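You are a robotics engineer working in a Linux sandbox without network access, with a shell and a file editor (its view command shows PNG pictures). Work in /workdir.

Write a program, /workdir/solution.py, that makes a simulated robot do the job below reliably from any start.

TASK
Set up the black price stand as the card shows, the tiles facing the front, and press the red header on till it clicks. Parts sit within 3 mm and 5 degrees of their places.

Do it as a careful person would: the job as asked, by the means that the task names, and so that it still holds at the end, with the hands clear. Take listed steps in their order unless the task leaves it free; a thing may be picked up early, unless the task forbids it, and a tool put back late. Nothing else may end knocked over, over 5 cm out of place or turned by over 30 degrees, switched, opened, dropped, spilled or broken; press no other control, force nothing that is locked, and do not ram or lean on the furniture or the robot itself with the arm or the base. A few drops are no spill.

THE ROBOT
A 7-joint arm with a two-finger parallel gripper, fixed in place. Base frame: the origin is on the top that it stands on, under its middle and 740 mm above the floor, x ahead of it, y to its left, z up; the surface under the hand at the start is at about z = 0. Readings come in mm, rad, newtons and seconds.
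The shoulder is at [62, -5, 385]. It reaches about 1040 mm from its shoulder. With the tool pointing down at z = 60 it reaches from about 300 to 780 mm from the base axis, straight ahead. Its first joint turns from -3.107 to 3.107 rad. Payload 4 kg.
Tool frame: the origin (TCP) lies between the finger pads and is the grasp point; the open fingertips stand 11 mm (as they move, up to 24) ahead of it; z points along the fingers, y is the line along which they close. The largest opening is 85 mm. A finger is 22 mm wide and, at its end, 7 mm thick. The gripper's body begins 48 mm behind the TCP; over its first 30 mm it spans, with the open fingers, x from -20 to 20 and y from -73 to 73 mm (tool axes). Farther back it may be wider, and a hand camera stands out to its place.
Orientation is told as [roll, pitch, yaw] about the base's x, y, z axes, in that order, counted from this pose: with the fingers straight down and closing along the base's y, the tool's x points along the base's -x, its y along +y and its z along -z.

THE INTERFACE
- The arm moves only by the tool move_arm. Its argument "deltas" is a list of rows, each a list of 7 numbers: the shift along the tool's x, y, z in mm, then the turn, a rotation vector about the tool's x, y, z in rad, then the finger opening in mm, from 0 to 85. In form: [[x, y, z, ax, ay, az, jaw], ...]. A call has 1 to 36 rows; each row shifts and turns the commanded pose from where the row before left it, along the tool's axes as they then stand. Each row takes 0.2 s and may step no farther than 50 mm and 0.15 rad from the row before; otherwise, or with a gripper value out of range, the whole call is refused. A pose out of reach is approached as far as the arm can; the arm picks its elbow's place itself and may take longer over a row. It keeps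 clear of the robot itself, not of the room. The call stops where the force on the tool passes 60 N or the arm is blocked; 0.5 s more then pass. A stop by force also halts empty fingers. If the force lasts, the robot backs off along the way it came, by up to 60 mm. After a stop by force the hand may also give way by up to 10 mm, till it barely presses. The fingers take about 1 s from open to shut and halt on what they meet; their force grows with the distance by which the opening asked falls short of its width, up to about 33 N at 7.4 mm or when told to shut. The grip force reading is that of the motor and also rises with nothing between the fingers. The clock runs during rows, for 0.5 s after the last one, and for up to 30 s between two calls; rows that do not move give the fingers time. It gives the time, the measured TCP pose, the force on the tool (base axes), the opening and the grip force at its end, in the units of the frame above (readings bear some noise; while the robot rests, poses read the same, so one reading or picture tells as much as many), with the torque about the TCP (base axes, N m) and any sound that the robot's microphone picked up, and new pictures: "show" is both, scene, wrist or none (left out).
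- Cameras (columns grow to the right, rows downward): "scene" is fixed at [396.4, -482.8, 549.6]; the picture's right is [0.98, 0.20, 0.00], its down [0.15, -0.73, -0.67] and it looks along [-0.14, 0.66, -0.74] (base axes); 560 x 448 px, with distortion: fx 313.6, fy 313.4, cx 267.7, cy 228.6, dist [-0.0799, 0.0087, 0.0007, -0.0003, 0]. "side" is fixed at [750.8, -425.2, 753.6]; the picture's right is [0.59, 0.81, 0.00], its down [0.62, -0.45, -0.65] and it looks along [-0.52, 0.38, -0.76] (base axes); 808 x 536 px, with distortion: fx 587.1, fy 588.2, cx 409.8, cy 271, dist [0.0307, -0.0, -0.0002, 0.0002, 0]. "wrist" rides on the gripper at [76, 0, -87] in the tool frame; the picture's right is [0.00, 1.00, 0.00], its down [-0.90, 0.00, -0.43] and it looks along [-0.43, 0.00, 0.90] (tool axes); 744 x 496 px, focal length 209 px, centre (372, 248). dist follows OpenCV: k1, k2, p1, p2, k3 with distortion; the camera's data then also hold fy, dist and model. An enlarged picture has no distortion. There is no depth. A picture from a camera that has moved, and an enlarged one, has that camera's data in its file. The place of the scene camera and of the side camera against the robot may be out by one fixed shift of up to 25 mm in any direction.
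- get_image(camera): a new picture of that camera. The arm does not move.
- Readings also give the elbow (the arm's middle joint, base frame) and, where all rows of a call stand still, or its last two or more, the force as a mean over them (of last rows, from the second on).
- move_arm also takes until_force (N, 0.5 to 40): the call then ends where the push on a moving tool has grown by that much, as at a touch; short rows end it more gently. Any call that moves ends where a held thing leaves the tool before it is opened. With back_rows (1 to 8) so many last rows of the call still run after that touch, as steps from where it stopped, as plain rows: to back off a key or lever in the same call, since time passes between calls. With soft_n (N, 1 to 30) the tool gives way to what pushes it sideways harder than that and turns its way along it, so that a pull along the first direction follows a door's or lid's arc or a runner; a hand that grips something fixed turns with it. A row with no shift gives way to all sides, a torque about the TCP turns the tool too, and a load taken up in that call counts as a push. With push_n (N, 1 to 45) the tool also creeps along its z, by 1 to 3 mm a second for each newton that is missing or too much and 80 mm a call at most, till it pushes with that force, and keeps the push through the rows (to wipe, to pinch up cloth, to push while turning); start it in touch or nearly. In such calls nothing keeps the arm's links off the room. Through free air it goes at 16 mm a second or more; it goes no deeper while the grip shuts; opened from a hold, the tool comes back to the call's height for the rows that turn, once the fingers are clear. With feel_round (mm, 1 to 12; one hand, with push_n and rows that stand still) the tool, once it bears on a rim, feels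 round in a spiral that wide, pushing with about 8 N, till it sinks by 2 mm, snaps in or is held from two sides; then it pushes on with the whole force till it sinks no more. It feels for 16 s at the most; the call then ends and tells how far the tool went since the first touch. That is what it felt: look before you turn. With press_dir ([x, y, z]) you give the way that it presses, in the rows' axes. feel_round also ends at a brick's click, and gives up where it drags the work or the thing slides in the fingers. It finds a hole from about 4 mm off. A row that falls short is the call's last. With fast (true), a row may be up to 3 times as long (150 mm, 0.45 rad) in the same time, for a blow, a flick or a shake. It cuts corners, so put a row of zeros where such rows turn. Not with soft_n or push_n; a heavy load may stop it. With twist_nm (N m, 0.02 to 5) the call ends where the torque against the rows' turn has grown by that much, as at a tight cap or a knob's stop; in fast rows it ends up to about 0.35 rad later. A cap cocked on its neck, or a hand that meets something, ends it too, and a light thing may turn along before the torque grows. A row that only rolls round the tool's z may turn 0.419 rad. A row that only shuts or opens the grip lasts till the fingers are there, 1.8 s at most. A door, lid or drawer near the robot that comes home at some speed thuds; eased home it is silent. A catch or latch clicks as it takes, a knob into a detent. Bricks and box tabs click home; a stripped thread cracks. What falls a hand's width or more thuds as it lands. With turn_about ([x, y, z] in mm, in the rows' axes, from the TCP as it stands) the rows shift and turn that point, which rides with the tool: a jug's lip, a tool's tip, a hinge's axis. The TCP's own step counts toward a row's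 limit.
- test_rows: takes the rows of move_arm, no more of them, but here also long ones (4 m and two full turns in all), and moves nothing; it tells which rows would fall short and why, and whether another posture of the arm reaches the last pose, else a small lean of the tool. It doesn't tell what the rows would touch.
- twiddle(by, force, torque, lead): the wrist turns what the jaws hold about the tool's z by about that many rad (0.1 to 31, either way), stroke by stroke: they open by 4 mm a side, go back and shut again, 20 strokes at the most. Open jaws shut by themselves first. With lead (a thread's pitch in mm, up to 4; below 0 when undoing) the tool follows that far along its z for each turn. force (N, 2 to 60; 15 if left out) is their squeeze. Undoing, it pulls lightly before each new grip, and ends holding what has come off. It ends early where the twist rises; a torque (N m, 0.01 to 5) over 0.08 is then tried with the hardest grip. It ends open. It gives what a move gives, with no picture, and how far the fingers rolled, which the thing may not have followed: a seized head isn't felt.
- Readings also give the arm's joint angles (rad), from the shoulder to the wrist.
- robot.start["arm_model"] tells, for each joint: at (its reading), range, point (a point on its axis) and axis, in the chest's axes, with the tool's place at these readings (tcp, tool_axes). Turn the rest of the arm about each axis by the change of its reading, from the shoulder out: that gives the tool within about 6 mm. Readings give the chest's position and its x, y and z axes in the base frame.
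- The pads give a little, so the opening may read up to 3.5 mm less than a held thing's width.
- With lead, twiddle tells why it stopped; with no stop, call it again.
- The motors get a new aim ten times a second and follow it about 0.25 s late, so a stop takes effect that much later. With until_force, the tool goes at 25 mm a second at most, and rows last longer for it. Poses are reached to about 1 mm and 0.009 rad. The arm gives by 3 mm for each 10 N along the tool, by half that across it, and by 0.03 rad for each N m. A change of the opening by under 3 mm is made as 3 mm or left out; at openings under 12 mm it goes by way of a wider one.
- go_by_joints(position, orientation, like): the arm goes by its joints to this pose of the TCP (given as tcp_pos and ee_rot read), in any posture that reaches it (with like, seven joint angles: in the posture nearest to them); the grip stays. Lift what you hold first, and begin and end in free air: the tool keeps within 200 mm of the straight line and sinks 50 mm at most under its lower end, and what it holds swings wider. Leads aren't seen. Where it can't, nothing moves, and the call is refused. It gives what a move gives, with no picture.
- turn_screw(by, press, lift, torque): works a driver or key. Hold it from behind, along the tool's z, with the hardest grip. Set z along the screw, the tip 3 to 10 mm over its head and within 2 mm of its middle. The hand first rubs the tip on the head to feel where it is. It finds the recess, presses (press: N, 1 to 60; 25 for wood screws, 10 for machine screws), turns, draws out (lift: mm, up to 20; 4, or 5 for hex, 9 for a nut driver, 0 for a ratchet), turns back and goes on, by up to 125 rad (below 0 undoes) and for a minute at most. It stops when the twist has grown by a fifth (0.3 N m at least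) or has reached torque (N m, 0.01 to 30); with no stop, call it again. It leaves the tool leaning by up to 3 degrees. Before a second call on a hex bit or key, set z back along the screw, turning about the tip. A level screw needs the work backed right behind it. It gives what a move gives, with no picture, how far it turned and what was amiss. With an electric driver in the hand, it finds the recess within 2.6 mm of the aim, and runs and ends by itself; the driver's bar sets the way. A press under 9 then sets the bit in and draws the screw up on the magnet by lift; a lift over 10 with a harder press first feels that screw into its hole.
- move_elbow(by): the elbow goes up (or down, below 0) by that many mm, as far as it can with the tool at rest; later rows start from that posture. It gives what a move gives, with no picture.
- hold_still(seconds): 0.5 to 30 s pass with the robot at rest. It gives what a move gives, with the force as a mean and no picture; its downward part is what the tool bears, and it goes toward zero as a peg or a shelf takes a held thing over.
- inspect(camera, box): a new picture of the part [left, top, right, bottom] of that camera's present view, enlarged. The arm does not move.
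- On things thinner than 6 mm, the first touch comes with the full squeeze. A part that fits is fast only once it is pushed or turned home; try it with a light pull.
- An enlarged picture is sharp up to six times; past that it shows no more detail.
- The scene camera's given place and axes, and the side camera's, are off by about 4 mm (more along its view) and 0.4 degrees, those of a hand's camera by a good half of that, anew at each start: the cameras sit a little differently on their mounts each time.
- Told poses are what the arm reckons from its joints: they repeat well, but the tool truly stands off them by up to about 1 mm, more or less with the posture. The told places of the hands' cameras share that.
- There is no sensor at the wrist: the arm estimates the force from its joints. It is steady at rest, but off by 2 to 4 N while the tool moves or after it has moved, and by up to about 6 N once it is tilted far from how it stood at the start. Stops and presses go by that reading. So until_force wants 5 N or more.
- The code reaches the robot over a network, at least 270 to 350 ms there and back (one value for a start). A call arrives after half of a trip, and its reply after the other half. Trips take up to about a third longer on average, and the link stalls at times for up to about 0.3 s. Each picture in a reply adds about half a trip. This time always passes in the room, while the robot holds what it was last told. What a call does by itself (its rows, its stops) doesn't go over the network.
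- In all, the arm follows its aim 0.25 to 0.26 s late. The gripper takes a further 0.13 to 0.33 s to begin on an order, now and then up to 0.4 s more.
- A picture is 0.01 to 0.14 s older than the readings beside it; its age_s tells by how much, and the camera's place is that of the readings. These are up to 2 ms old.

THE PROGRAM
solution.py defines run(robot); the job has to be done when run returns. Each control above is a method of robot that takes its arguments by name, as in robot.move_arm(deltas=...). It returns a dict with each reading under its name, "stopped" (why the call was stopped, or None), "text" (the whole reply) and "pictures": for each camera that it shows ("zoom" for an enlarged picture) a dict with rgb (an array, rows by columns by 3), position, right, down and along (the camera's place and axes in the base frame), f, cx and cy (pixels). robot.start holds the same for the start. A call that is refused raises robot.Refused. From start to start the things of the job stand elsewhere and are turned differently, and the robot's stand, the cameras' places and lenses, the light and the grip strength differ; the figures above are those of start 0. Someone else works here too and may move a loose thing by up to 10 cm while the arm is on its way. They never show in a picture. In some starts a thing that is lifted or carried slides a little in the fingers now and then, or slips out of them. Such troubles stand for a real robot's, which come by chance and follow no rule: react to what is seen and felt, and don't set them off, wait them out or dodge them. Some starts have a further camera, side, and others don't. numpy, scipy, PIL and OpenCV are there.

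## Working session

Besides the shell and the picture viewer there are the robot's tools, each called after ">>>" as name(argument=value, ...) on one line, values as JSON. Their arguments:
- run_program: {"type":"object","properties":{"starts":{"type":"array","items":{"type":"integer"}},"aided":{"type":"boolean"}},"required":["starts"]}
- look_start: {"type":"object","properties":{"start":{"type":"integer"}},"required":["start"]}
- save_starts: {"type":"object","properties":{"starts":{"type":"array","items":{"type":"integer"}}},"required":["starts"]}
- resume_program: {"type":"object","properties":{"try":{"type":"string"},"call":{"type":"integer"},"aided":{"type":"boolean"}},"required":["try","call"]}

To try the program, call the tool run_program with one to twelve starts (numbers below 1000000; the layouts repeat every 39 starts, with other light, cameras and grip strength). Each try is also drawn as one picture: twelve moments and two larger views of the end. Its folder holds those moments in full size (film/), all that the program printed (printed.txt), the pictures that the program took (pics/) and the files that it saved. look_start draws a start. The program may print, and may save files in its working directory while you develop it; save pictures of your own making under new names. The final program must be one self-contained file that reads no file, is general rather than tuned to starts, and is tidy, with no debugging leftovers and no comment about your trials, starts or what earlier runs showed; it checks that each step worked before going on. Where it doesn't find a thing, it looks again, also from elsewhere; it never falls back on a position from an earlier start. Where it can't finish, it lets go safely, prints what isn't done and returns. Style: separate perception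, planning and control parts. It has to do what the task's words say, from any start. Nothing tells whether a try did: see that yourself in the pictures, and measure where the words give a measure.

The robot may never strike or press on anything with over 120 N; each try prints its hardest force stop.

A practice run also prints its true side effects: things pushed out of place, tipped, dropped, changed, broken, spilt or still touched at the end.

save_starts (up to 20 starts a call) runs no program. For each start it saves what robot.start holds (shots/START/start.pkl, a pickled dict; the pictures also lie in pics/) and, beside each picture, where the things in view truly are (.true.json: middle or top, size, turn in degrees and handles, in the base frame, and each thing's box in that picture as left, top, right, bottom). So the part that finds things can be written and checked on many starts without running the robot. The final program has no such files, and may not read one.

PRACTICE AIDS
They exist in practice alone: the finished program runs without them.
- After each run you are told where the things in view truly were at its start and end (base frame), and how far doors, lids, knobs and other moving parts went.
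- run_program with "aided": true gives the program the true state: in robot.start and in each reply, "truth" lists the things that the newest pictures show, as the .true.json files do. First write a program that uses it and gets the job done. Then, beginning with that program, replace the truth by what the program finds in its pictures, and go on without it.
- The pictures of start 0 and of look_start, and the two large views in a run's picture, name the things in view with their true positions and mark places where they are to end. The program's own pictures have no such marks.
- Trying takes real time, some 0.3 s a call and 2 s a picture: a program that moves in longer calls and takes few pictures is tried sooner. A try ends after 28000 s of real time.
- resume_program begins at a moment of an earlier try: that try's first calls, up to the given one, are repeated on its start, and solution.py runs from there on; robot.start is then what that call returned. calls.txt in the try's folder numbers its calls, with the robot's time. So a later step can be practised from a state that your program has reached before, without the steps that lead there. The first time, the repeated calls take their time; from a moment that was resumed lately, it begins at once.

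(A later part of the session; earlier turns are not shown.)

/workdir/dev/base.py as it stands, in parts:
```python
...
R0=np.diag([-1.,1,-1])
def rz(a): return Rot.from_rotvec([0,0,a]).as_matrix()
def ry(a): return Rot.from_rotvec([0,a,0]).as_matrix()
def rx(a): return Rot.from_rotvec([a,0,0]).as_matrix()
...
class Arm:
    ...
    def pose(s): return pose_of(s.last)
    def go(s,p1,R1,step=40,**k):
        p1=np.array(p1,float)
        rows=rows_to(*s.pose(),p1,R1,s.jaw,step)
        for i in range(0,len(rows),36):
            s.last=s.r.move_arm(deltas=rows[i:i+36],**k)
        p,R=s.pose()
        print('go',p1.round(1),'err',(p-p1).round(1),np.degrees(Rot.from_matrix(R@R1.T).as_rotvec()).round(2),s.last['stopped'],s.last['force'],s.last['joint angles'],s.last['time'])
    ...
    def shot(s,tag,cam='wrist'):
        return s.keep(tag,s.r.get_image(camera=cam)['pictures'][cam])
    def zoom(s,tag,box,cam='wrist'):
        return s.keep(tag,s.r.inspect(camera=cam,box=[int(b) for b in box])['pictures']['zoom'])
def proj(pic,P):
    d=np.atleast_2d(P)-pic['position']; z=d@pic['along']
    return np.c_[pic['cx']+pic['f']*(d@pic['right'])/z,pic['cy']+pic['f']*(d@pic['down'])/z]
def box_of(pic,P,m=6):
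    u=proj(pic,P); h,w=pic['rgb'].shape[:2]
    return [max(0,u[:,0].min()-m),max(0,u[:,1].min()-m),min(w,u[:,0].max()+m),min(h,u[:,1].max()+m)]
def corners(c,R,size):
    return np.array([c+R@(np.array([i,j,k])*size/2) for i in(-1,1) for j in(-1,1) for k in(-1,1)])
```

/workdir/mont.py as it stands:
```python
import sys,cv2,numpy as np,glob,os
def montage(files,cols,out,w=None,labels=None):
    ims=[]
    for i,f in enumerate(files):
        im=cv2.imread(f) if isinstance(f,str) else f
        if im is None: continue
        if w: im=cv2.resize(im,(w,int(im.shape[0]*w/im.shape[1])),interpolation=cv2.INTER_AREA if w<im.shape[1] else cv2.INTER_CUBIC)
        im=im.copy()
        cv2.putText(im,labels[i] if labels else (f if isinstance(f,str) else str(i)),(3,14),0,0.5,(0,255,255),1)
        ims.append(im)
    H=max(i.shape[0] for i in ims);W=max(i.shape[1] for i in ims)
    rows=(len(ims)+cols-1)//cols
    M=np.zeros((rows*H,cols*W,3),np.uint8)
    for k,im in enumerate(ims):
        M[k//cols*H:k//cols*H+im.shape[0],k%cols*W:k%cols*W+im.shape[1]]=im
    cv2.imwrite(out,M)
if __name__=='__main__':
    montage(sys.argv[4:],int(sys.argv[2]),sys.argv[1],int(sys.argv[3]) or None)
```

View /workdir/tmp/a.png

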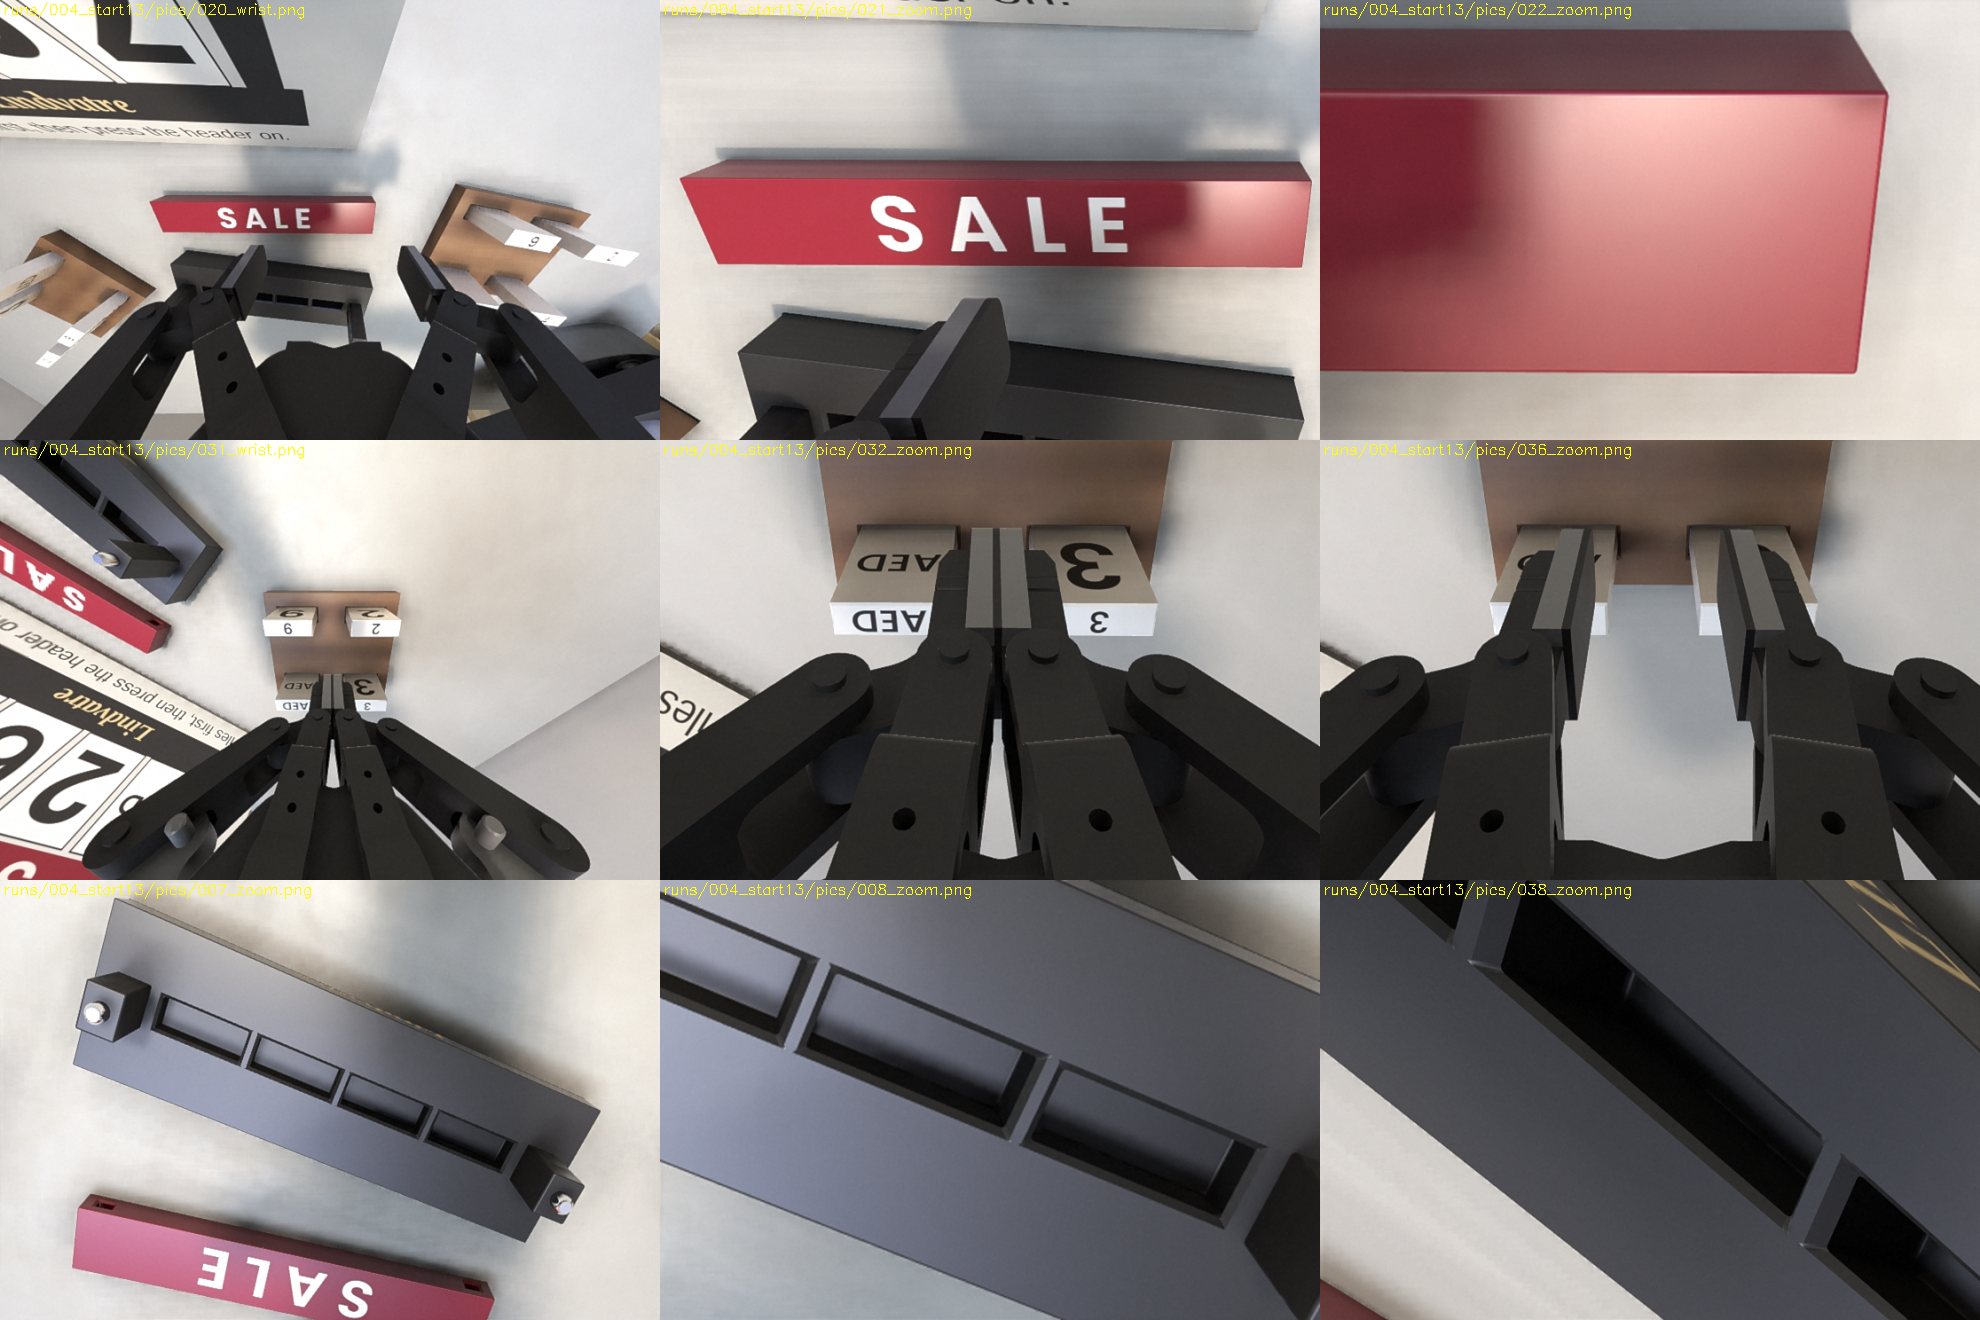

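```bash
cd /workdir; cat > dev/kin.py <<'E'
class Kin:
    def __init__(s,start):
        m=start['arm_model']; A=np.array(start['chest axes']).T; o=np.array(start['chest position'])
        s.at=np.array(m['at']); s.lo,s.hi=np.array(m['range']).T
        s.pt=np.array(m['point'])@A.T+o; ax=np.array(m['axis'])@A.T; s.ax=ax/np.linalg.norm(ax,axis=1)[:,None]
        s.tcp=A@m['tcp']+o; s.R=Rot.from_matrix(A@np.array(m['tool_axes']).T).as_matrix()
        s.K=np.array([np.cross(np.eye(3),a) for a in s.ax]); s.K2=s.K@s.K
    def fk(s,q):
        d=np.asarray(q)-s.at
        E=np.eye(3)+np.sin(d)[:,None,None]*s.K+(1-np.cos(d))[:,None,None]*s.K2
        R=np.eye(3);t=np.zeros(3);P=np.empty((7,3));A=np.empty((7,3))
        for i in range(7):
            P[i]=R@s.pt[i]+t;A[i]=R@s.ax[i]
            R=R@E[i];t=P[i]-R@s.pt[i]
        return R@s.tcp+t,R@s.R,P,A
    def ik(s,p,R,q,margin=0.03,iters=80,j3=None):
        q=np.array(q,float)
        for _ in range(iters):
            p0,Rc,P,A=s.fk(q)
            e=np.r_[(p-p0)/300,Rot.from_matrix(R@Rc.T).as_rotvec()]
            if np.linalg.norm(e)<1e-3: return q
            J=np.r_[np.cross(A,p0-P).T/300,A.T]
            if j3 is not None: J[:,2]=0;q[2]=j3
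            dq=J.T@np.linalg.solve(J@J.T+1e-3*np.eye(6),e)
            q=np.clip(q+dq*min(1,0.5/np.abs(dq).max()),s.lo+margin,s.hi-margin)
        return None
    def up(s,p,R):
        w=p-R[:,2]*310
        az=np.arctan2(w[1],w[0]-60)
        q=np.array([az,0.6,0,1.6,0,0.9,0])
        _,Rc,_,_=s.fk(q)
        M=Rc.T@R
        q[6]=np.clip(-np.arctan2(M[1,0]-M[0,1],M[0,0]+M[1,1]),-3,3)
        return s.ik(p,R,q,j3=0)
def euler(R): return [float(x) for x in Rot.from_matrix(R@R0).as_euler('xyz')]
E
cat dev/base.py dev/kin.py > tmp/k.py; cat >> tmp/k.py <<'E'
d=pickle.load(open('shots/13/start.pkl','rb'));k=Kin(d)
np.set_printoptions(precision=3,suppress=True)
for q in ([1.011, 0.614, 0.979, 1.616, -0.538, 1.206, -3.058],[0.822, 1.215, 1.319, 1.855, -1.286, 1.246, 0.099],[0.654, 1.367, 0.735, 0.363, -0.717, 1.499, 2.562],[0]*7):
    p,R,P,A=k.fk(q);print(p,euler(R))
print(P,A)
for yaw in range(-180,180,45):print(yaw,k.up(np.array([500,0,100.]),rz(np.radians(yaw))@R0))
E
python3 tmp/k.py; cat runs/004_start13/calls.txt | cut -c1-200 | head -12
```

```text
[489.47  187.134 300.479] [0.00028058657161980443, 0.0014723777825687012, 0.0018213496315883251]
[513.822  47.596 108.961] [-0.0030457119870903604, -0.002653430043633831, 2.30017389480319]
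[678.055 376.461 130.288] [0.00021978135038940028, -0.003221947634594491, -0.1663525435316774]
[  60.175    1.458 1429.501] [-3.1415770842953155, 0.0002055890013374917, 0.00010886969514456446]
[[  60.1      0.212  256.5  ]
 [  60.056   -5.203  384.8  ]
 [  60.145  -11.568  595.223]
 [  60.098   -5.156  805.651]
 [  60.156    1.233 1014.103]
 [  60.228    1.356 1120.001]
 [  60.161    1.546 1287.401]] [[ 0.  0.  1.]
 [-0.  1.  0.]
 [-0. -0. -1.]
 [-0.  1. -0.]
 [-0.  0. -1.]
 [-0.  1.  0.]
 [-0.  0. -1.]]
-180 [-0.004  0.769  0.     1.885 -0.     0.487  0.003]
-135 [-0.004  0.769  0.     1.885 -0.     0.487  0.789]
-90 [-0.004  0.769  0.     1.885 -0.     0.487  1.574]
-45 [-0.004  0.769  0.     1.885 -0.     0.487  2.36 ]
0 None
45 [-0.004  0.769  0.     1.885 -0.     0.488 -2.353]
90 [-0.004  0.769  0.     1.885 -0.     0.488 -1.567]
135 [-0.004  0.769  0.     1.885 -0.     0.488 -0.782]
1 3.5 s move_arm
2 6.5 s move_arm
3 6.8 s get_image
4 7.9 s move_arm
5 8.3 s get_image
6 8.7 s inspect
7 9.2 s inspect
8 10.3 s move_arm
9 10.6 s get_image
10 11.1 s inspect
11 11.6 s inspect
12 12.7 s move_arm
```

```bash
cd /workdir; cat > dev/ex.py <<'E'
def wrap(a): return (a+np.pi)%(2*np.pi)-np.pi
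def yaw_of(R): return np.arctan2(-R[0,1],R[1,1])
def travel(a,p1,R1,**k):
    p,R=a.pose(); p1=np.array(p1,float)
    rel=lambda p,R: wrap(yaw_of(R)-np.arctan2(p[1],p[0]-60)-np.pi)
    d=rel(p1,R1)-rel(p,R)+wrap(np.arctan2(p1[1],p1[0]-60)-np.arctan2(p[1],p[0]-60))
    if abs(d)>2.5:
        a.go((p+p1)/2,rz(yaw_of(R)+d/2)@R0)
    a.go(p1,R1,**k)
def elbow_up(a,k,p,R):
    q=k.up(np.array(p,float),R)
    a.last=a.r.go_by_joints(position=[float(x) for x in p],orientation=euler(R),like=[float(x) for x in q])
    print('gbj',q.round(2),a.last['text'])
E
cat dev/base.py dev/kin.py dev/ex.py > solution.py; cat >> solution.py <<'E'
def run(robot):
    a=Arm(robot); k=Kin(robot.start)
    T={}
    for t in robot.start['truth']: T.setdefault(t['name'],t)
    st=T['price stand']; c=np.array(st['centre'],float); yaw=np.radians(st['yaw']); Rs=rz(yaw)
    c0=np.array([c[0],c[1],0])
    elbow_up(a,k,[450,0,380],rz(np.pi)@R0)
    a.shot('over')
    S=np.array([240,75,84])
    for name,dy,off in (('A',0,[-40,0,150]),('B',np.pi,[40,0,150]),('F',np.pi/2,[0,-30,130]),('K',-np.pi/2,[0,0,130])):
        Rt=rz(yaw+dy)@R0
        travel(a,c0+Rs@off+[0,0,50],Rt); travel(a,c0+Rs@off,Rt)
        w=a.shot(name)
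        a.zoom(name+'z',box_of(w,corners(c,Rs,S)))
        if name in 'FK':
            a.zoom(name+'post',box_of(w,corners(c+Rs@[-100,0,10],Rs,np.array([50,30,70]))))
    Rt=rz(yaw+np.pi/2)@rx(0)@R0@ry(np.radians(-35))
    travel(a,c0+Rs@[-90,-60,200],rz(yaw+np.pi/2)@R0)
    a.go(c0+Rs@[-90,-70,80],Rt)
    w=a.shot('low');a.zoom('lowpost',box_of(w,corners(c+Rs@[-104,0,20],Rs,np.array([30,20,50]))))
    a.go(c0+Rs@[-90,-60,200],rz(yaw+np.pi/2)@R0)
    h=T['sale header']; hc=np.array(h['centre'],float); Rh=rz(np.radians(h['yaw']))
    Rt=rz(np.radians(h['yaw'])-np.pi/2)@R0
    travel(a,hc+Rh@[-104,20,150],Rt)
    w=a.shot('h');a.zoom('hz',box_of(w,corners(hc,Rh,np.array([228,36,22]))));a.zoom('hhole',box_of(w,corners(hc+Rh@[-104,18,0],Rh,np.array([30,4,22]))))
    travel(a,[300,-50,250],rz(np.pi/2)@R0); a.shot('base1')
    travel(a,[300,150,250],rz(np.pi)@R0); a.shot('base2')
    travel(a,[100,-300,250],rz(np.pi/2)@R0); a.shot('base3')
    travel(a,[560,130,330],rz(np.radians(-50))@R0); a.shot('card')
    for cam in('scene','side'): a.shot(cam,cam)
E
```

```text
(no output)
```

>>> run_program(starts=[13], aided=true)

```text
start 13: the program ran to its end; ended at 87 s after 45 calls; force stops 0; side effects: none; picture: runs/005_start13/film.png
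truly, at the start (base frame, mm): price stand middle [489.0, 187.0, 42.0], turned -147.0 degrees; currency tile middle [721.0, 333.0, 39.0], turned -99.0 degrees; number two tile middle [654.0, 417.0, 39.0], turned -99.0 degrees; number six tile middle [350.0, 16.0, 39.0], turned -149.0 degrees; number two tile middle [329.0, -90.0, 39.0], turned -149.0 degrees; sale header middle [560.0, 102.0, 11.0], turned 42.0 degrees; number nine tile middle [391.0, -53.0, 39.0], turned -149.0 degrees; tile holder middle [339.0, -37.0, 9.0], turned -149.0 degrees; number four tile middle [288.0, -21.0, 39.0], turned -149.0 degrees
truly, at the end (base frame, mm): price stand middle [437.0, 229.0, 42.0], turned -146.0 degrees; currency tile middle [721.0, 333.0, 39.0], turned -99.0 degrees; number two tile middle [654.0, 417.0, 39.0], turned -99.0 degrees; number six tile middle [350.0, 16.0, 39.0], turned -149.0 degrees; number two tile middle [329.0, -90.0, 39.0], turned -149.0 degrees; sale header middle [560.0, 102.0, 11.0], turned 42.0 degrees; price change card middle [758.0, 52.0, 133.0], turned -140.0 degrees; number nine tile middle [642.0, 346.0, 39.0], turned -99.0 degrees; number nine tile middle [391.0, -53.0, 39.0], turned -149.0 degrees; tile holder middle [688.0, 375.0, 9.0], turned -99.0 degrees; tile holder middle [339.0, -37.0, 9.0], turned -149.0 degrees; number four tile middle [288.0, -21.0, 39.0], turned -149.0 degrees; number three tile middle [733.0, 404.0, 39.0], turned -99.0 degrees
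0.06  0.1   0.12] None [-0.9, 0.5, 0.1] [0.836, 0.726, 0.663, 1.92, -0.66, 0.728, -2.346] 21.1
go [464.2 188.6 164.8] err [ 0.2  0.4 -0.2] [-0.09  0.14 -0.24] None [-1.0, 0.8, 0.0] [0.464, 0.642, 0.045, 1.833, -0.044, 0.67, -0.607] 26.7
go [472.7 212.2 180. ] err [ 0.3 -0.3  0.6] [ 0.25 -0.18  0.11] None [-0.9, -0.1, -0.2] [0.087, 0.735, -0.602, 1.747, 0.541, 0.826, 1.206] 31.4
go [472.7 212.2 130. ] err [-0.8  0.5 -0.7] [-0.16  0.24 -0.01] None [0.0, 0.0, 0.6] [0.133, 0.824, -0.536, 1.772, 0.602, 0.723, 1.152] 32.6
go [480.4 199.8 154.6] err [-0.3 -0.5  0.8] [ 0.33  0.01 -0.3 ] None [0.4, -0.7, -0.3] [0.339, 0.696, -0.147, 1.773, 0.143, 0.679, 0.007] 37.5
go [489. 187. 180.] err [-0.1  0.3  0.3] [-0.18 -0.05  0.19] None [0.2, 0.2, -1.6] [0.606, 0.658, 0.293, 1.752, -0.251, 0.77, -1.178] 40.8
go [489. 187. 130.] err [ 0.4 -1.  -0.6] [-0.24  0.05  0.19] None [-0.3, -0.7, -1.0] [0.579, 0.752, 0.26, 1.78, -0.288, 0.649, -1.147] 42.1
go [510.6 236.2 164.7] err [0.5 0.1 0.6] [-0.16  0.03  0.12] None [-0.5, -0.7, -1.4] [0.387, 0.752, -0.152, 1.597, 0.147, 0.805, -0.021] 46.9
go [531.8 286.3 200. ] err [-0.1 -0.1  0. ] [ 0.3  -0.15 -0.01] None [-0.2, 0.1, -1.5] [0.237, 0.846, -0.567, 1.395, 0.483, 1.033, 1.248] 50.3
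go [526.4 294.7  80. ] err [-0.2  0.4  0.8] [ 0.09  0.06 -0.3 ] None [1.5, 1.5, 0.8] [0.778, 1.115, -0.18, 1.33, 0.852, 1.11, 0.71] 52.2
go [531.8 286.3 200. ] err [0.6 0.3 0.2] [-0.02 -0.29  0.33] None [-0.7, -0.2, -1.0] [0.243, 0.85, -0.569, 1.388, 0.492, 1.044, 1.248] 55.0
go [469.3  47.3 161. ] err [-2.   0.3  0.1] [ 0.28 -0.06 -0.01] None [0.5, -0.1, -0.8] [-0.304, 0.695, -0.607, 1.944, 0.606, 0.689, 1.627] 57.2
go [383.6  -1.2 205.6] err [ 0.6 -0.2  1. ] [-0.22  0.1  -0.39] None [0.4, 0.1, -0.9] [-0.112, 0.372, -0.136, 2.185, 0.096, 0.592, 0.265] 62.5
go [300. -50. 250.] err [ 0.8 -0.2  0.8] [0.17 0.17 0.07] None [-0.7, -0.1, -0.8] [0.079, 0.11, 0.323, 2.347, -0.058, 0.696, -1.283] 66.3
go [300. 150. 250.] err [-0.9  0.3 -1.6] [-0.52 -0.12  0.38] None [-0.1, -2.4, -0.8] [0.442, 0.197, -0.143, 2.244, 0.056, 0.705, -0.62] 70.4
go [ 100. -300.  250.] err [-1.5  0.4 -1.9] [ 0.17 -0.11 -0.1 ] None [0.0, -0.5, -2.3] [-2.396, 0.653, -1.388, 2.166, 0.782, 1.004, -1.009] 77.0
go [329.2 -84.8 289. ] err [ 0.9  0.  -0.1] [-0.07  0.52  0.02] None [-0.4, -0.2, -1.3] [-1.365, 0.738, -1.679, 2.14, 0.785, 1.234, -0.33] 81.3
go [560. 130. 330.] err [-0.2 -0.1  0.7] [ 0.17 -0.38  0.21] None [0.3, 0.2, -1.5] [-0.351, 1.094, -1.637, 1.337, 1.121, 1.73, 1.234] 85.5
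```

```bash
cd /workdir; head -c 1500 runs/005_start13/printed.txt; cat > dev/show.py <<'E'
import sys,pickle,cv2
sys.path.insert(0,'/workdir')
from mont import montage
P=pickle.load(open(sys.argv[1]+'/pics.pkl','rb'))
tags=sys.argv[4:]
sel=[p for p in P if not tags or p['tag'] in tags]
montage([p['rgb'][...,::-1] for p in sel],int(sys.argv[2]),'/workdir/tmp/a.png',int(sys.argv[3]),[p['tag'] for p in sel])
E
python3 dev/show.py runs/005_start13 4 500 over A Az B Bz F Fz K Kz low lowpost hz hhole base1 base2 base3 card
```

```text
gbj [-0.    0.22  0.    1.69 -0.    1.23  0.  ] time: 8.0
tcp_pos: [449.7, 0.2, 380.0]
ee_rot: [-0.003, 0.0, -3.138]
force: [0.6, 0.1, -0.8]
wrist_torque: [0.16, 0.13, 0.14]
gripper_width: 85.1
grasp_force: 0.1
joint angles: [-0.009, 0.223, -0.002, 1.689, -0.003, 1.227, 0.01]
elbow: [152.8, -6.0, 795.0]
chest position: [0.1, 0.2, 384.8]
chest axes: [[1.0, 0.0, 0.0], [0.0, 1.0, 0.0], [0.0, 0.0, 1.0]]
go [522.5 208.8 200. ] err [ 1.2 -1.  -1.1] [-0.43 -0.07 -0.08] None [0.8, -0.8, 0.4] [0.326, 0.698, -0.157, 1.573, 0.14, 0.885, 0.038] 10.9
go [522.5 208.8 150. ] err [-0.5  0.3  0.8] [ 0.34  0.22 -0.19] None [-0.7, -0.3, 0.4] [0.325, 0.773, -0.152, 1.614, 0.143, 0.764, 0.035] 12.1
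go [488.7 187.2 175.4] err [ 0.3 -0.5  0.1] [ 0.19  0.12 -0.  ] None [0.1, -0.4, -1.1] [0.59, 0.665, 0.281, 1.758, -0.258, 0.756, -1.173] 16.5
go [455.5 165.2 200. ] err [-0.5  0.5 -0.1] [-0.18 -0.46  0.  ] None [0.8, 0.0, -0.6] [0.901, 0.634, 0.745, 1.892, -0.567, 0.833, -2.426] 19.9
go [455.5 165.2 150. ] err [ 0.2 -0.2 -0.3] [-0.06  0.1   0.12] None [-0.9, 0.5, 0.1] [0.836, 0.726, 0.663, 1.92, -0.66, 0.728, -2.346] 21.1
go [464.2 188.6 164.8] err [ 0.2  0.4 -0.2] [-0.09  0.14 -0.24] None [-1.0, 0.8, 0.0] [0.464, 0.642, 0.045, 1.833, -0.044, 0.67, -0.607] 26.7
go [472.7 212.2 180. ] err [ 0.3 -0.3  0.6] [ 0.25 -0.18  0.11] None [-0.9, -0.1, -0.2] [0.087, 0.735, -0.602, 1.747, 0.541, 0.826, 1.206] 31.4
go [472.7 212.2 130. ] err [-0.8  0.5 -0.7] [-0.16  0.24 -0.01] None [0.0, 0.0, 0.6] [0.133, 0.824, 
```

View /workdir/tmp/a.png

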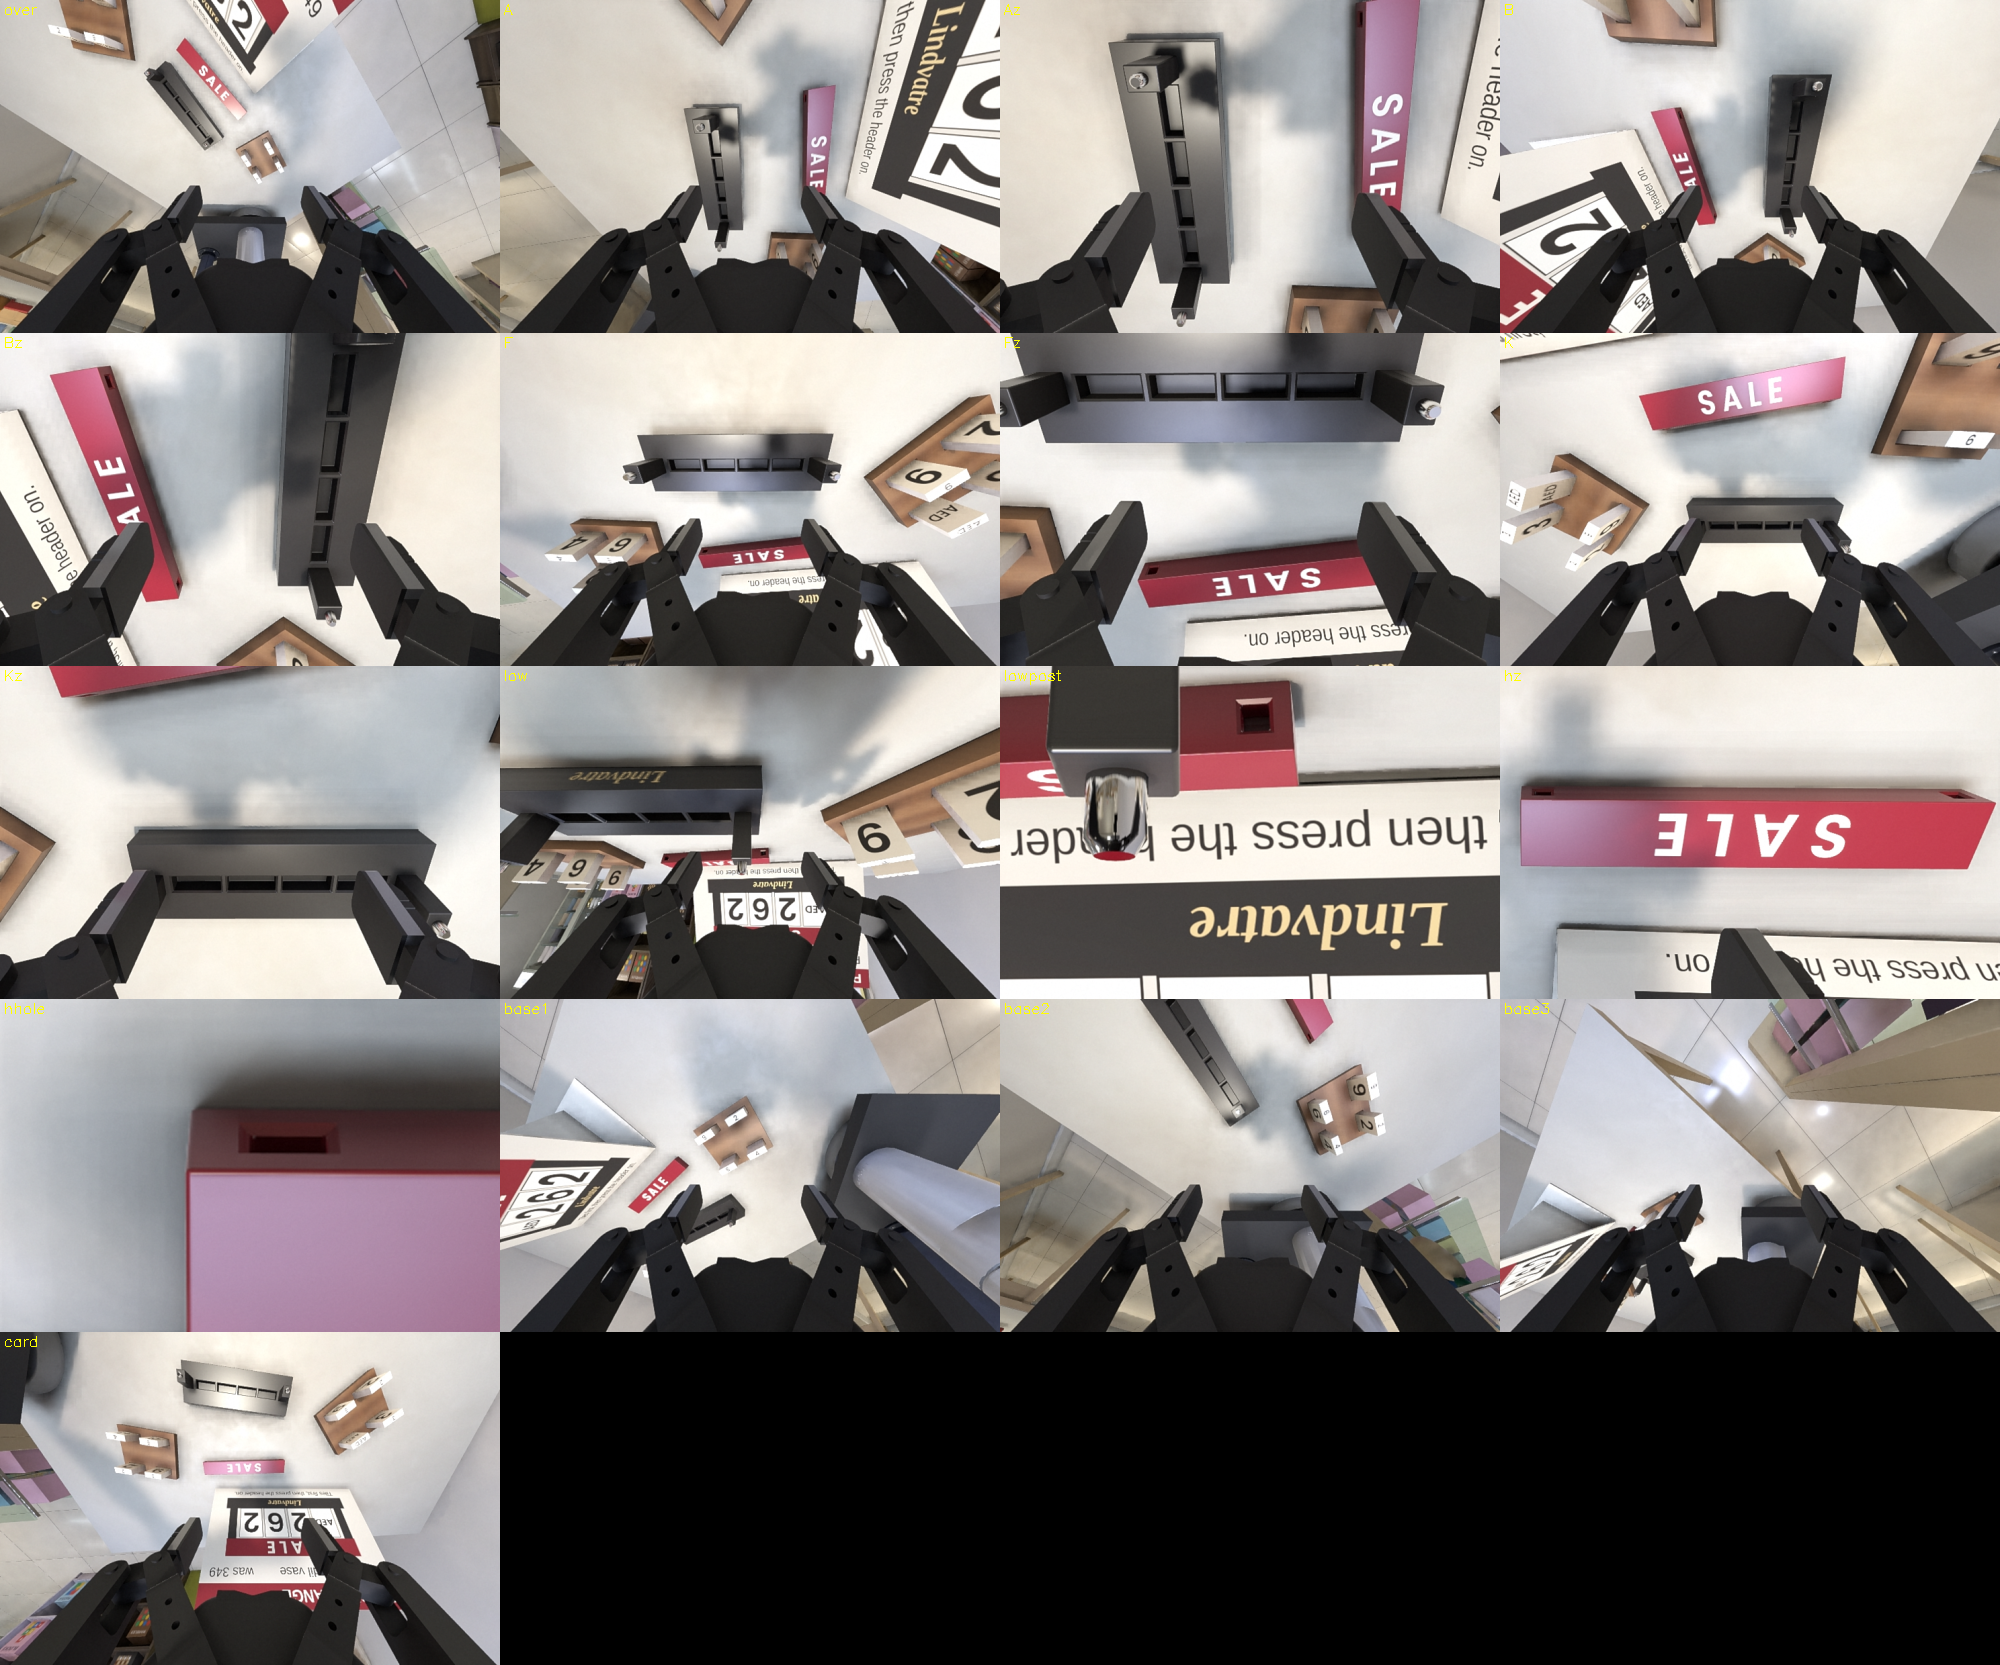

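```bash
cd /workdir; cat > dev/meas.py <<'E'
import sys,cv2,pickle,numpy as np
from scipy.optimize import least_squares
exec(open('/workdir/dev/base.py').read())
np.set_printoptions(precision=2,suppress=True,linewidth=160)
def load(run): return {p['tag']:p for p in pickle.load(open(f'/workdir/runs/{run}/pics.pkl','rb'))}
def cal(pic,c):
    p,R=pic['tcp'];o=dict(pic);W=R@Rot.from_rotvec(np.radians(c[3:6])).as_matrix()@R.T
    o['position']=pic['position']+R@c[:3]
    for k in('right','down','along'):o[k]=W@pic[k]
    return o
def boxedges(c,s,skipbottom=False):
    E=[];c=np.array(c,float);h=np.array(s,float)/2;I=np.eye(3)
    for a in range(3):
        b,d=(a+1)%3,(a+2)%3
        for i in(-1,1):
            for j in(-1,1):
                m=c+i*h[b]*I[b]+j*h[d]*I[d]
                if skipbottom and a!=2 and m[2]<c[2]: continue
                E.append((m-h[a]*I[a],m+h[a]*I[a],i*I[b],j*I[d]))
    return E
def rect(c,w,h):
    return [e for e in boxedges(np.array(c)-[0,0,1],[w,h,2]) if abs(e[0][2]-c[2])<1e-6 and abs(e[1][2]-c[2])<1e-6]
def hidden(P,eye,boxes):
    out=np.zeros(len(P),bool);D=eye-P;D=D/np.linalg.norm(D,axis=1)[:,None];D[np.abs(D)<1e-9]=1e-9
    for c,s in boxes:
        lo=(np.array(c)-np.array(s)/2+.3-P)/D;hi=(np.array(c)+np.array(s)/2-.3-P)/D
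        t0=np.minimum(lo,hi).max(1);t1=np.maximum(lo,hi).min(1);out|=(t1>np.maximum(t0,.5))
    return out
def toolmask(pic,P):
    d=P-pic['position'];z=d@pic['along'];u=209.3*(d@pic['right'])/z;v=209.3*(d@pic['down'])/z
    return (v>22)&((np.abs(u)>68)|(v>135))
def fit(pics,model,x0,free,prior=None,ranges=(8,5,3,2,2),calidx=None):
    x=dict(x0)
    def world(x):
        E,B,R,t=model(x);return E,B,R,t
    for rng in ranges:
        E,B,R,t=world(x);obs=[]
        for pi,p0 in enumerate(pics):
            pic=cal(p0,np.array([x['c%d'%i] for i in range(6)]));img=cv2.GaussianBlur(p0['rgb'].astype(np.float32),(0,0),.7)
            eye=R.T@(pic['position']-t)
            for ei,(A,Bb,n1,n2) in enumerate(E):
                if (eye-A)@n1<=0 and (eye-A)@n2<=0: continue
                L=np.linalg.norm(Bb-A);ns=max(1,int(L/15))
                for k in range(ns):
                    ts=(2+(L-4)*(k+np.linspace(.1,.9,7))/ns)/L;P=A+ts[:,None]*(Bb-A)
                    if hidden(P,eye,B).any():continue
                    W=P@R.T+t
                    if toolmask(pic,W).any():continue
                    u=proj(pic,W);d=u[-1]-u[0]
                    if np.linalg.norm(d)<3:continue
                    n=np.array([-d[1],d[0]])/np.linalg.norm(d)
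                    sc=pic['f']/((W[3]-pic['position'])@pic['along']);r=max(2,rng*sc*.5);o=np.arange(-r,r+.01,.25)
                    g=u[:,None]+o[None,:,None]*n
                    if g.min()<1 or g[...,0].max()>742 or g[...,1].max()>494:continue
                    pr=cv2.remap(img,(g[...,0]-.5).astype('f4'),(g[...,1]-.5).astype('f4'),cv2.INTER_CUBIC).mean(0)
                    gr=np.linalg.norm(np.gradient(np.sqrt(np.maximum(pr,0)),axis=0),axis=1);j=np.argmax(gr*np.exp(-.5*(o/r)**2))
                    if j<1 or j>len(o)-2 or gr[j]<.06:continue
                    obs.append((pi,ei,ts[3],u[3]+o[j]*n,n,sc))
        def res(v):
            y=dict(x);y.update(zip(free,v));E,B,R,t=world(y);out=[]
            cs=[cal(p,np.array([y['c%d'%i] for i in range(6)])) for p in pics]
            Pm=np.array([E[o[1]][0]+o[2]*(E[o[1]][1]-E[o[1]][0]) for o in obs])@R.T+t;idx=np.array([o[0] for o in obs])
            U=np.zeros((len(obs),2))
            for i,c in enumerate(cs):
                if (idx==i).any():U[idx==i]=proj(c,Pm[idx==i])
            r=((U-np.array([o[3] for o in obs]))*np.array([o[4] for o in obs])).sum(1)/np.array([o[5] for o in obs])
            return np.r_[r,[(y[k]-x0[k])*.02 for k in free]]
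        s=least_squares(res,[x[k] for k in free],loss='cauchy',f_scale=rng/8);x.update(zip(free,s.x))
        print(rng,len(obs),'med',np.median(np.abs(s.fun)).round(3))
    print({k:round(float(x[k]),2) for k in free});return x
def draw(p0,model,x):
    pic=cal(p0,np.array([x['c%d'%i] for i in range(6)]));im=cv2.resize(np.ascontiguousarray(p0['rgb'][...,::-1]),None,fx=2,fy=2,interpolation=cv2.INTER_CUBIC);E,B,R,t=model(x);eye=R.T@(pic['position']-t)
    for A,Bb,n1,n2 in E:
        if (eye-A)@n1<=0 and (eye-A)@n2<=0: continue
        P=A+np.linspace(0,1,max(3,int(np.linalg.norm(Bb-A)/2)))[:,None]*(Bb-A);P=P[~hidden(P,eye,B)]
        for u in (proj(pic,P@R.T+t)*2 if len(P) else []):cv2.circle(im,(int(u[0]),int(u[1])),2,(0,255,0),-1)
    return im
def stand(x):
    B=[((0,0,x['h']/2),(240,75,x['h']))]+[((s*x['px'],0,(x['h']+x['pt'])/2),(x['pw'],x['pd'],x['pt']-x['h'])) for s in(-1,1)]
    E=sum([boxedges(*b) for b in B],[])
    for k in(-1.5,-.5,.5,1.5):E+=rect((k*x['pitch'],0,x['h']),x['sw'],x['sd'])
    return E,B,rz(np.radians(x['yaw'])),np.array([x['x'],x['y'],x['z']])
C0={'c%d'%i:0. for i in range(6)}
E
cat > tmp/t.py <<'E'
exec(open('dev/meas.py').read())
from mont import montage
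P=load('005_start13')
x=dict(C0,x=437,y=229,z=0,yaw=-146,h=24,px=104,pt=72,pw=16,pd=18,pitch=45,sw=43,sd=18)
pics=[P[k] for k in 'A Az B Bz F Fz K Kz low lowpost base2'.split()]
x=fit(pics,stand,x,['x','y','yaw','h','px','pt','pw','pd','pitch','sw','sd']+list(C0),ranges=(10,8,5,3,2,2))
montage([draw(P[k],stand,x) for k in('Az','Fz','Kz','lowpost')],2,'tmp/a.png',900)
E
PYTHONPATH=. python3 tmp/t.py
```

```text
Traceback (most recent call last):
  File "/workdir/tmp/t.py", line 1, in <module>
    exec(open('dev/meas.py').read())
    ~~~~^^^^^^^^^^^^^^^^^^^^^^^^^^^^
  File "<string>", line 1, in <module>
ModuleNotFoundError: No module named 'cv2'
```

View /workdir/tmp/a.png

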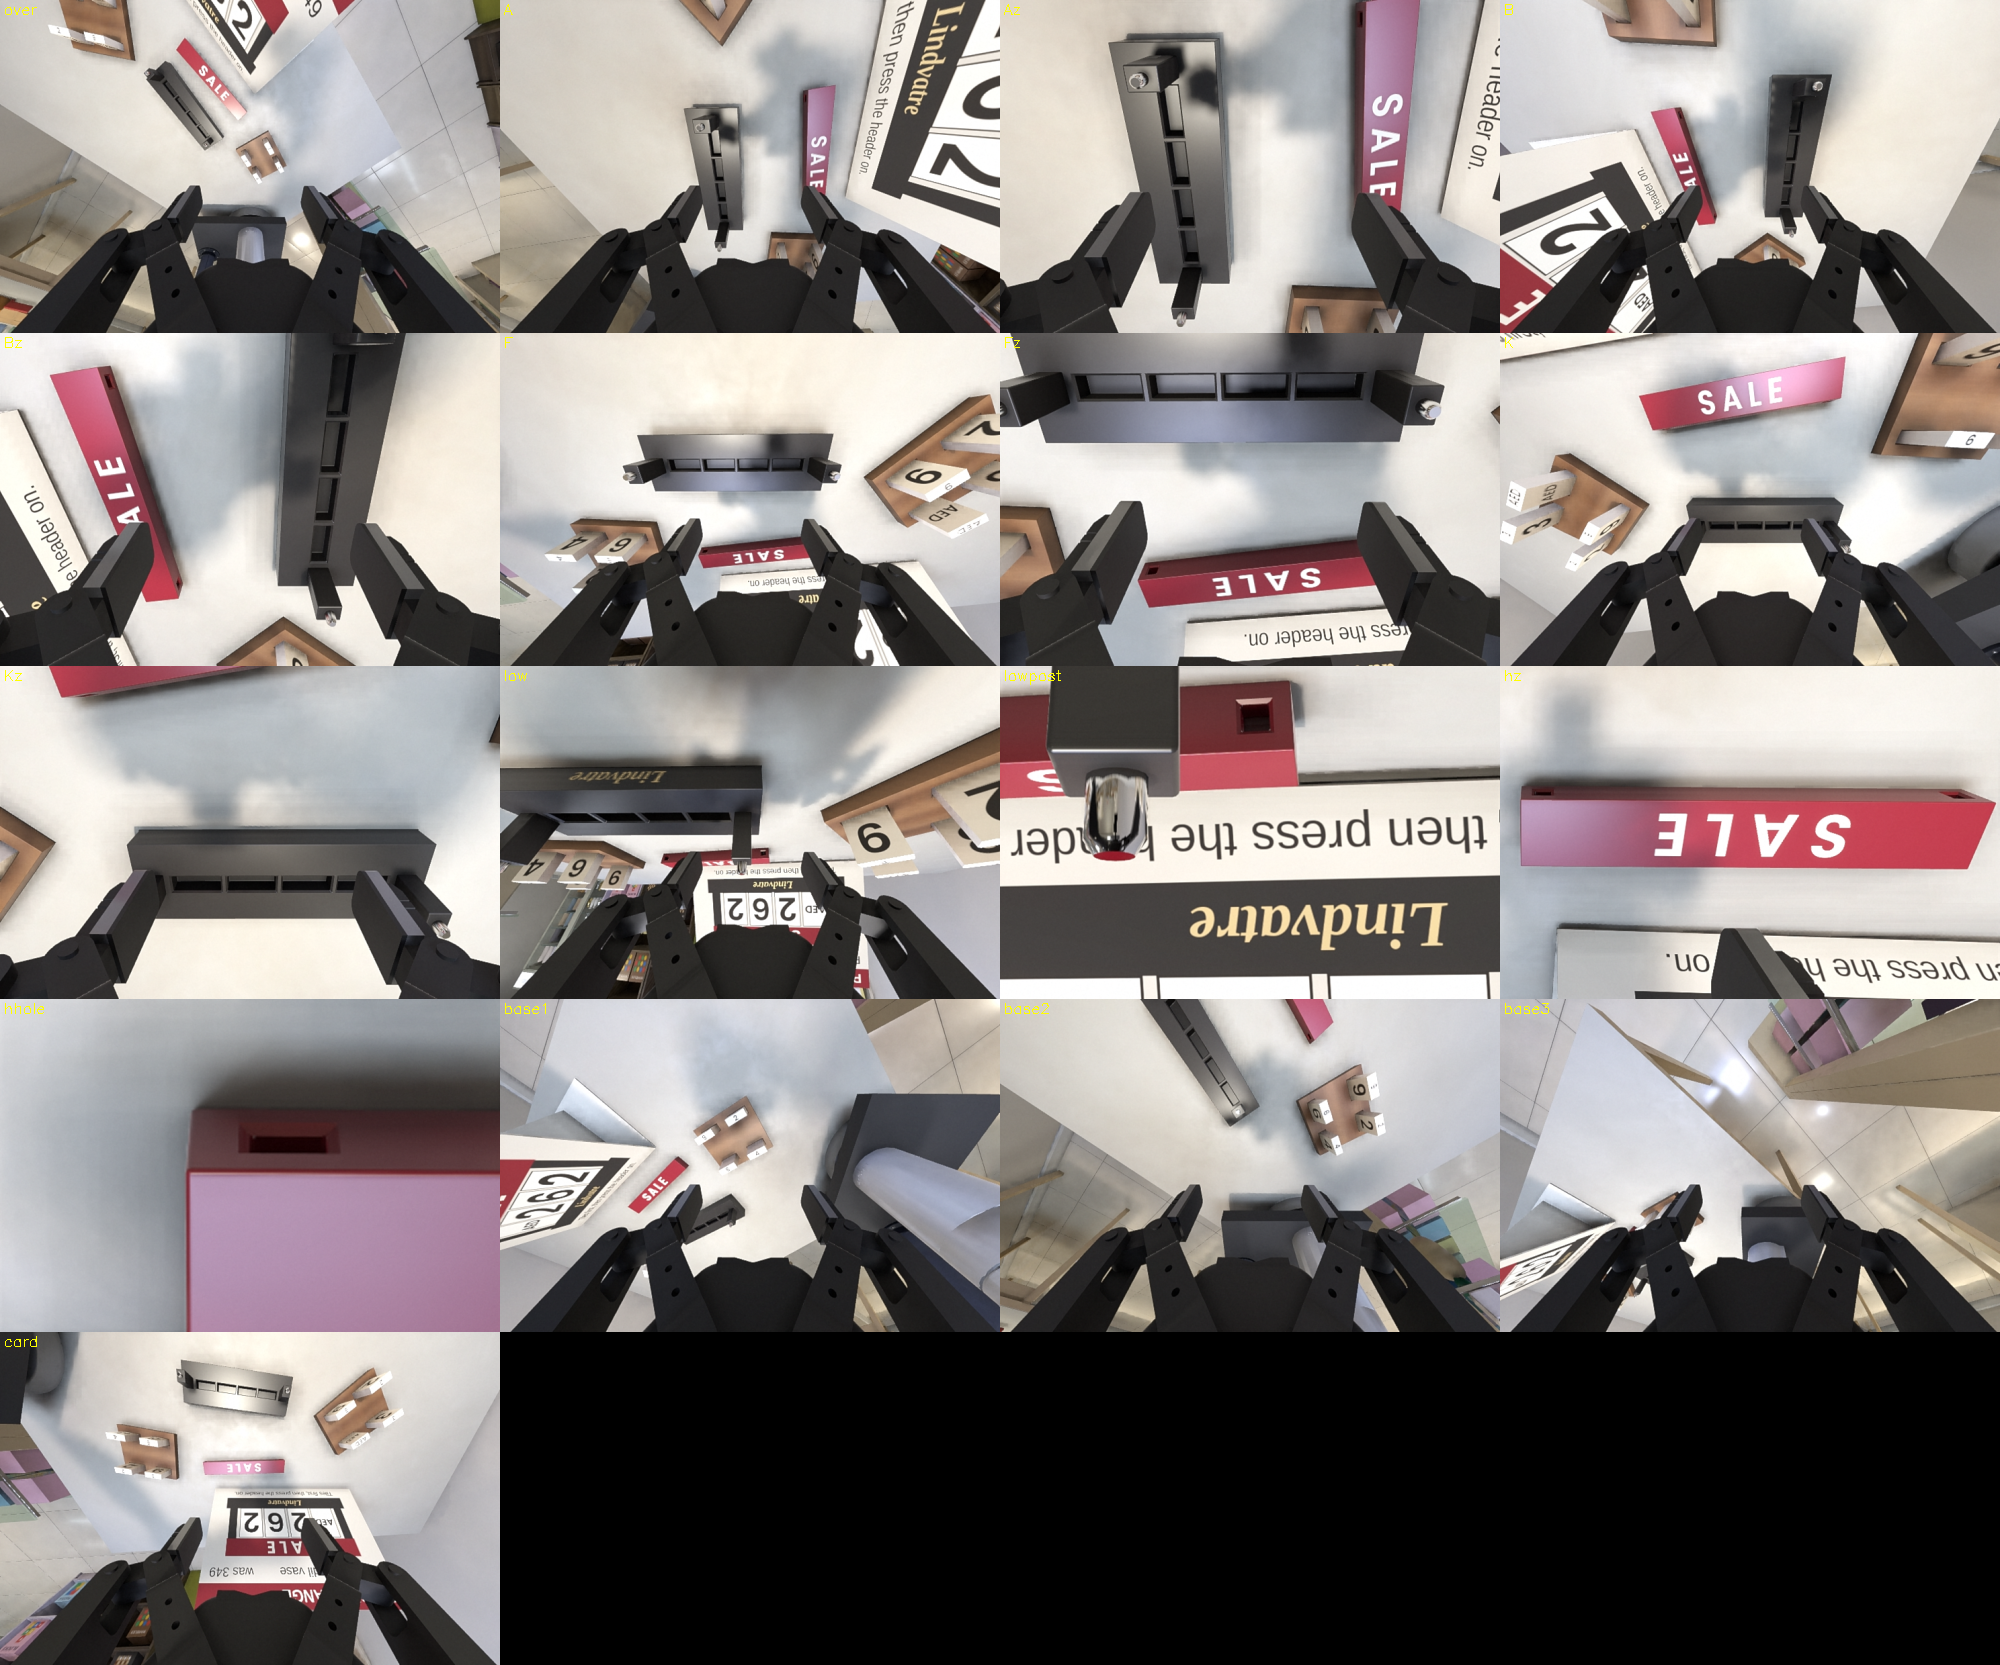

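```bash
cd /workdir; sed -i '1s/^/import sys;sys.path.insert(0,"\/workdir")\n/' dev/meas.py; python3 tmp/t.py
```

```text
10 806 med 0.396
8 814 med 0.313
5 813 med 0.255
3 808 med 0.235
2 805 med 0.22
2 806 med 0.231
{'x': 436.28, 'y': 228.36, 'yaw': -146.26, 'h': 27.76, 'px': 103.36, 'pt': 73.75, 'pw': 15.25, 'pd': 19.42, 'pitch': 45.45, 'sw': 40.94, 'sd': 17.29, 'c0': -2.1, 'c1': -1.45, 'c2': -0.1, 'c3': 0.23, 'c4': -0.31, 'c5': -0.21}
```

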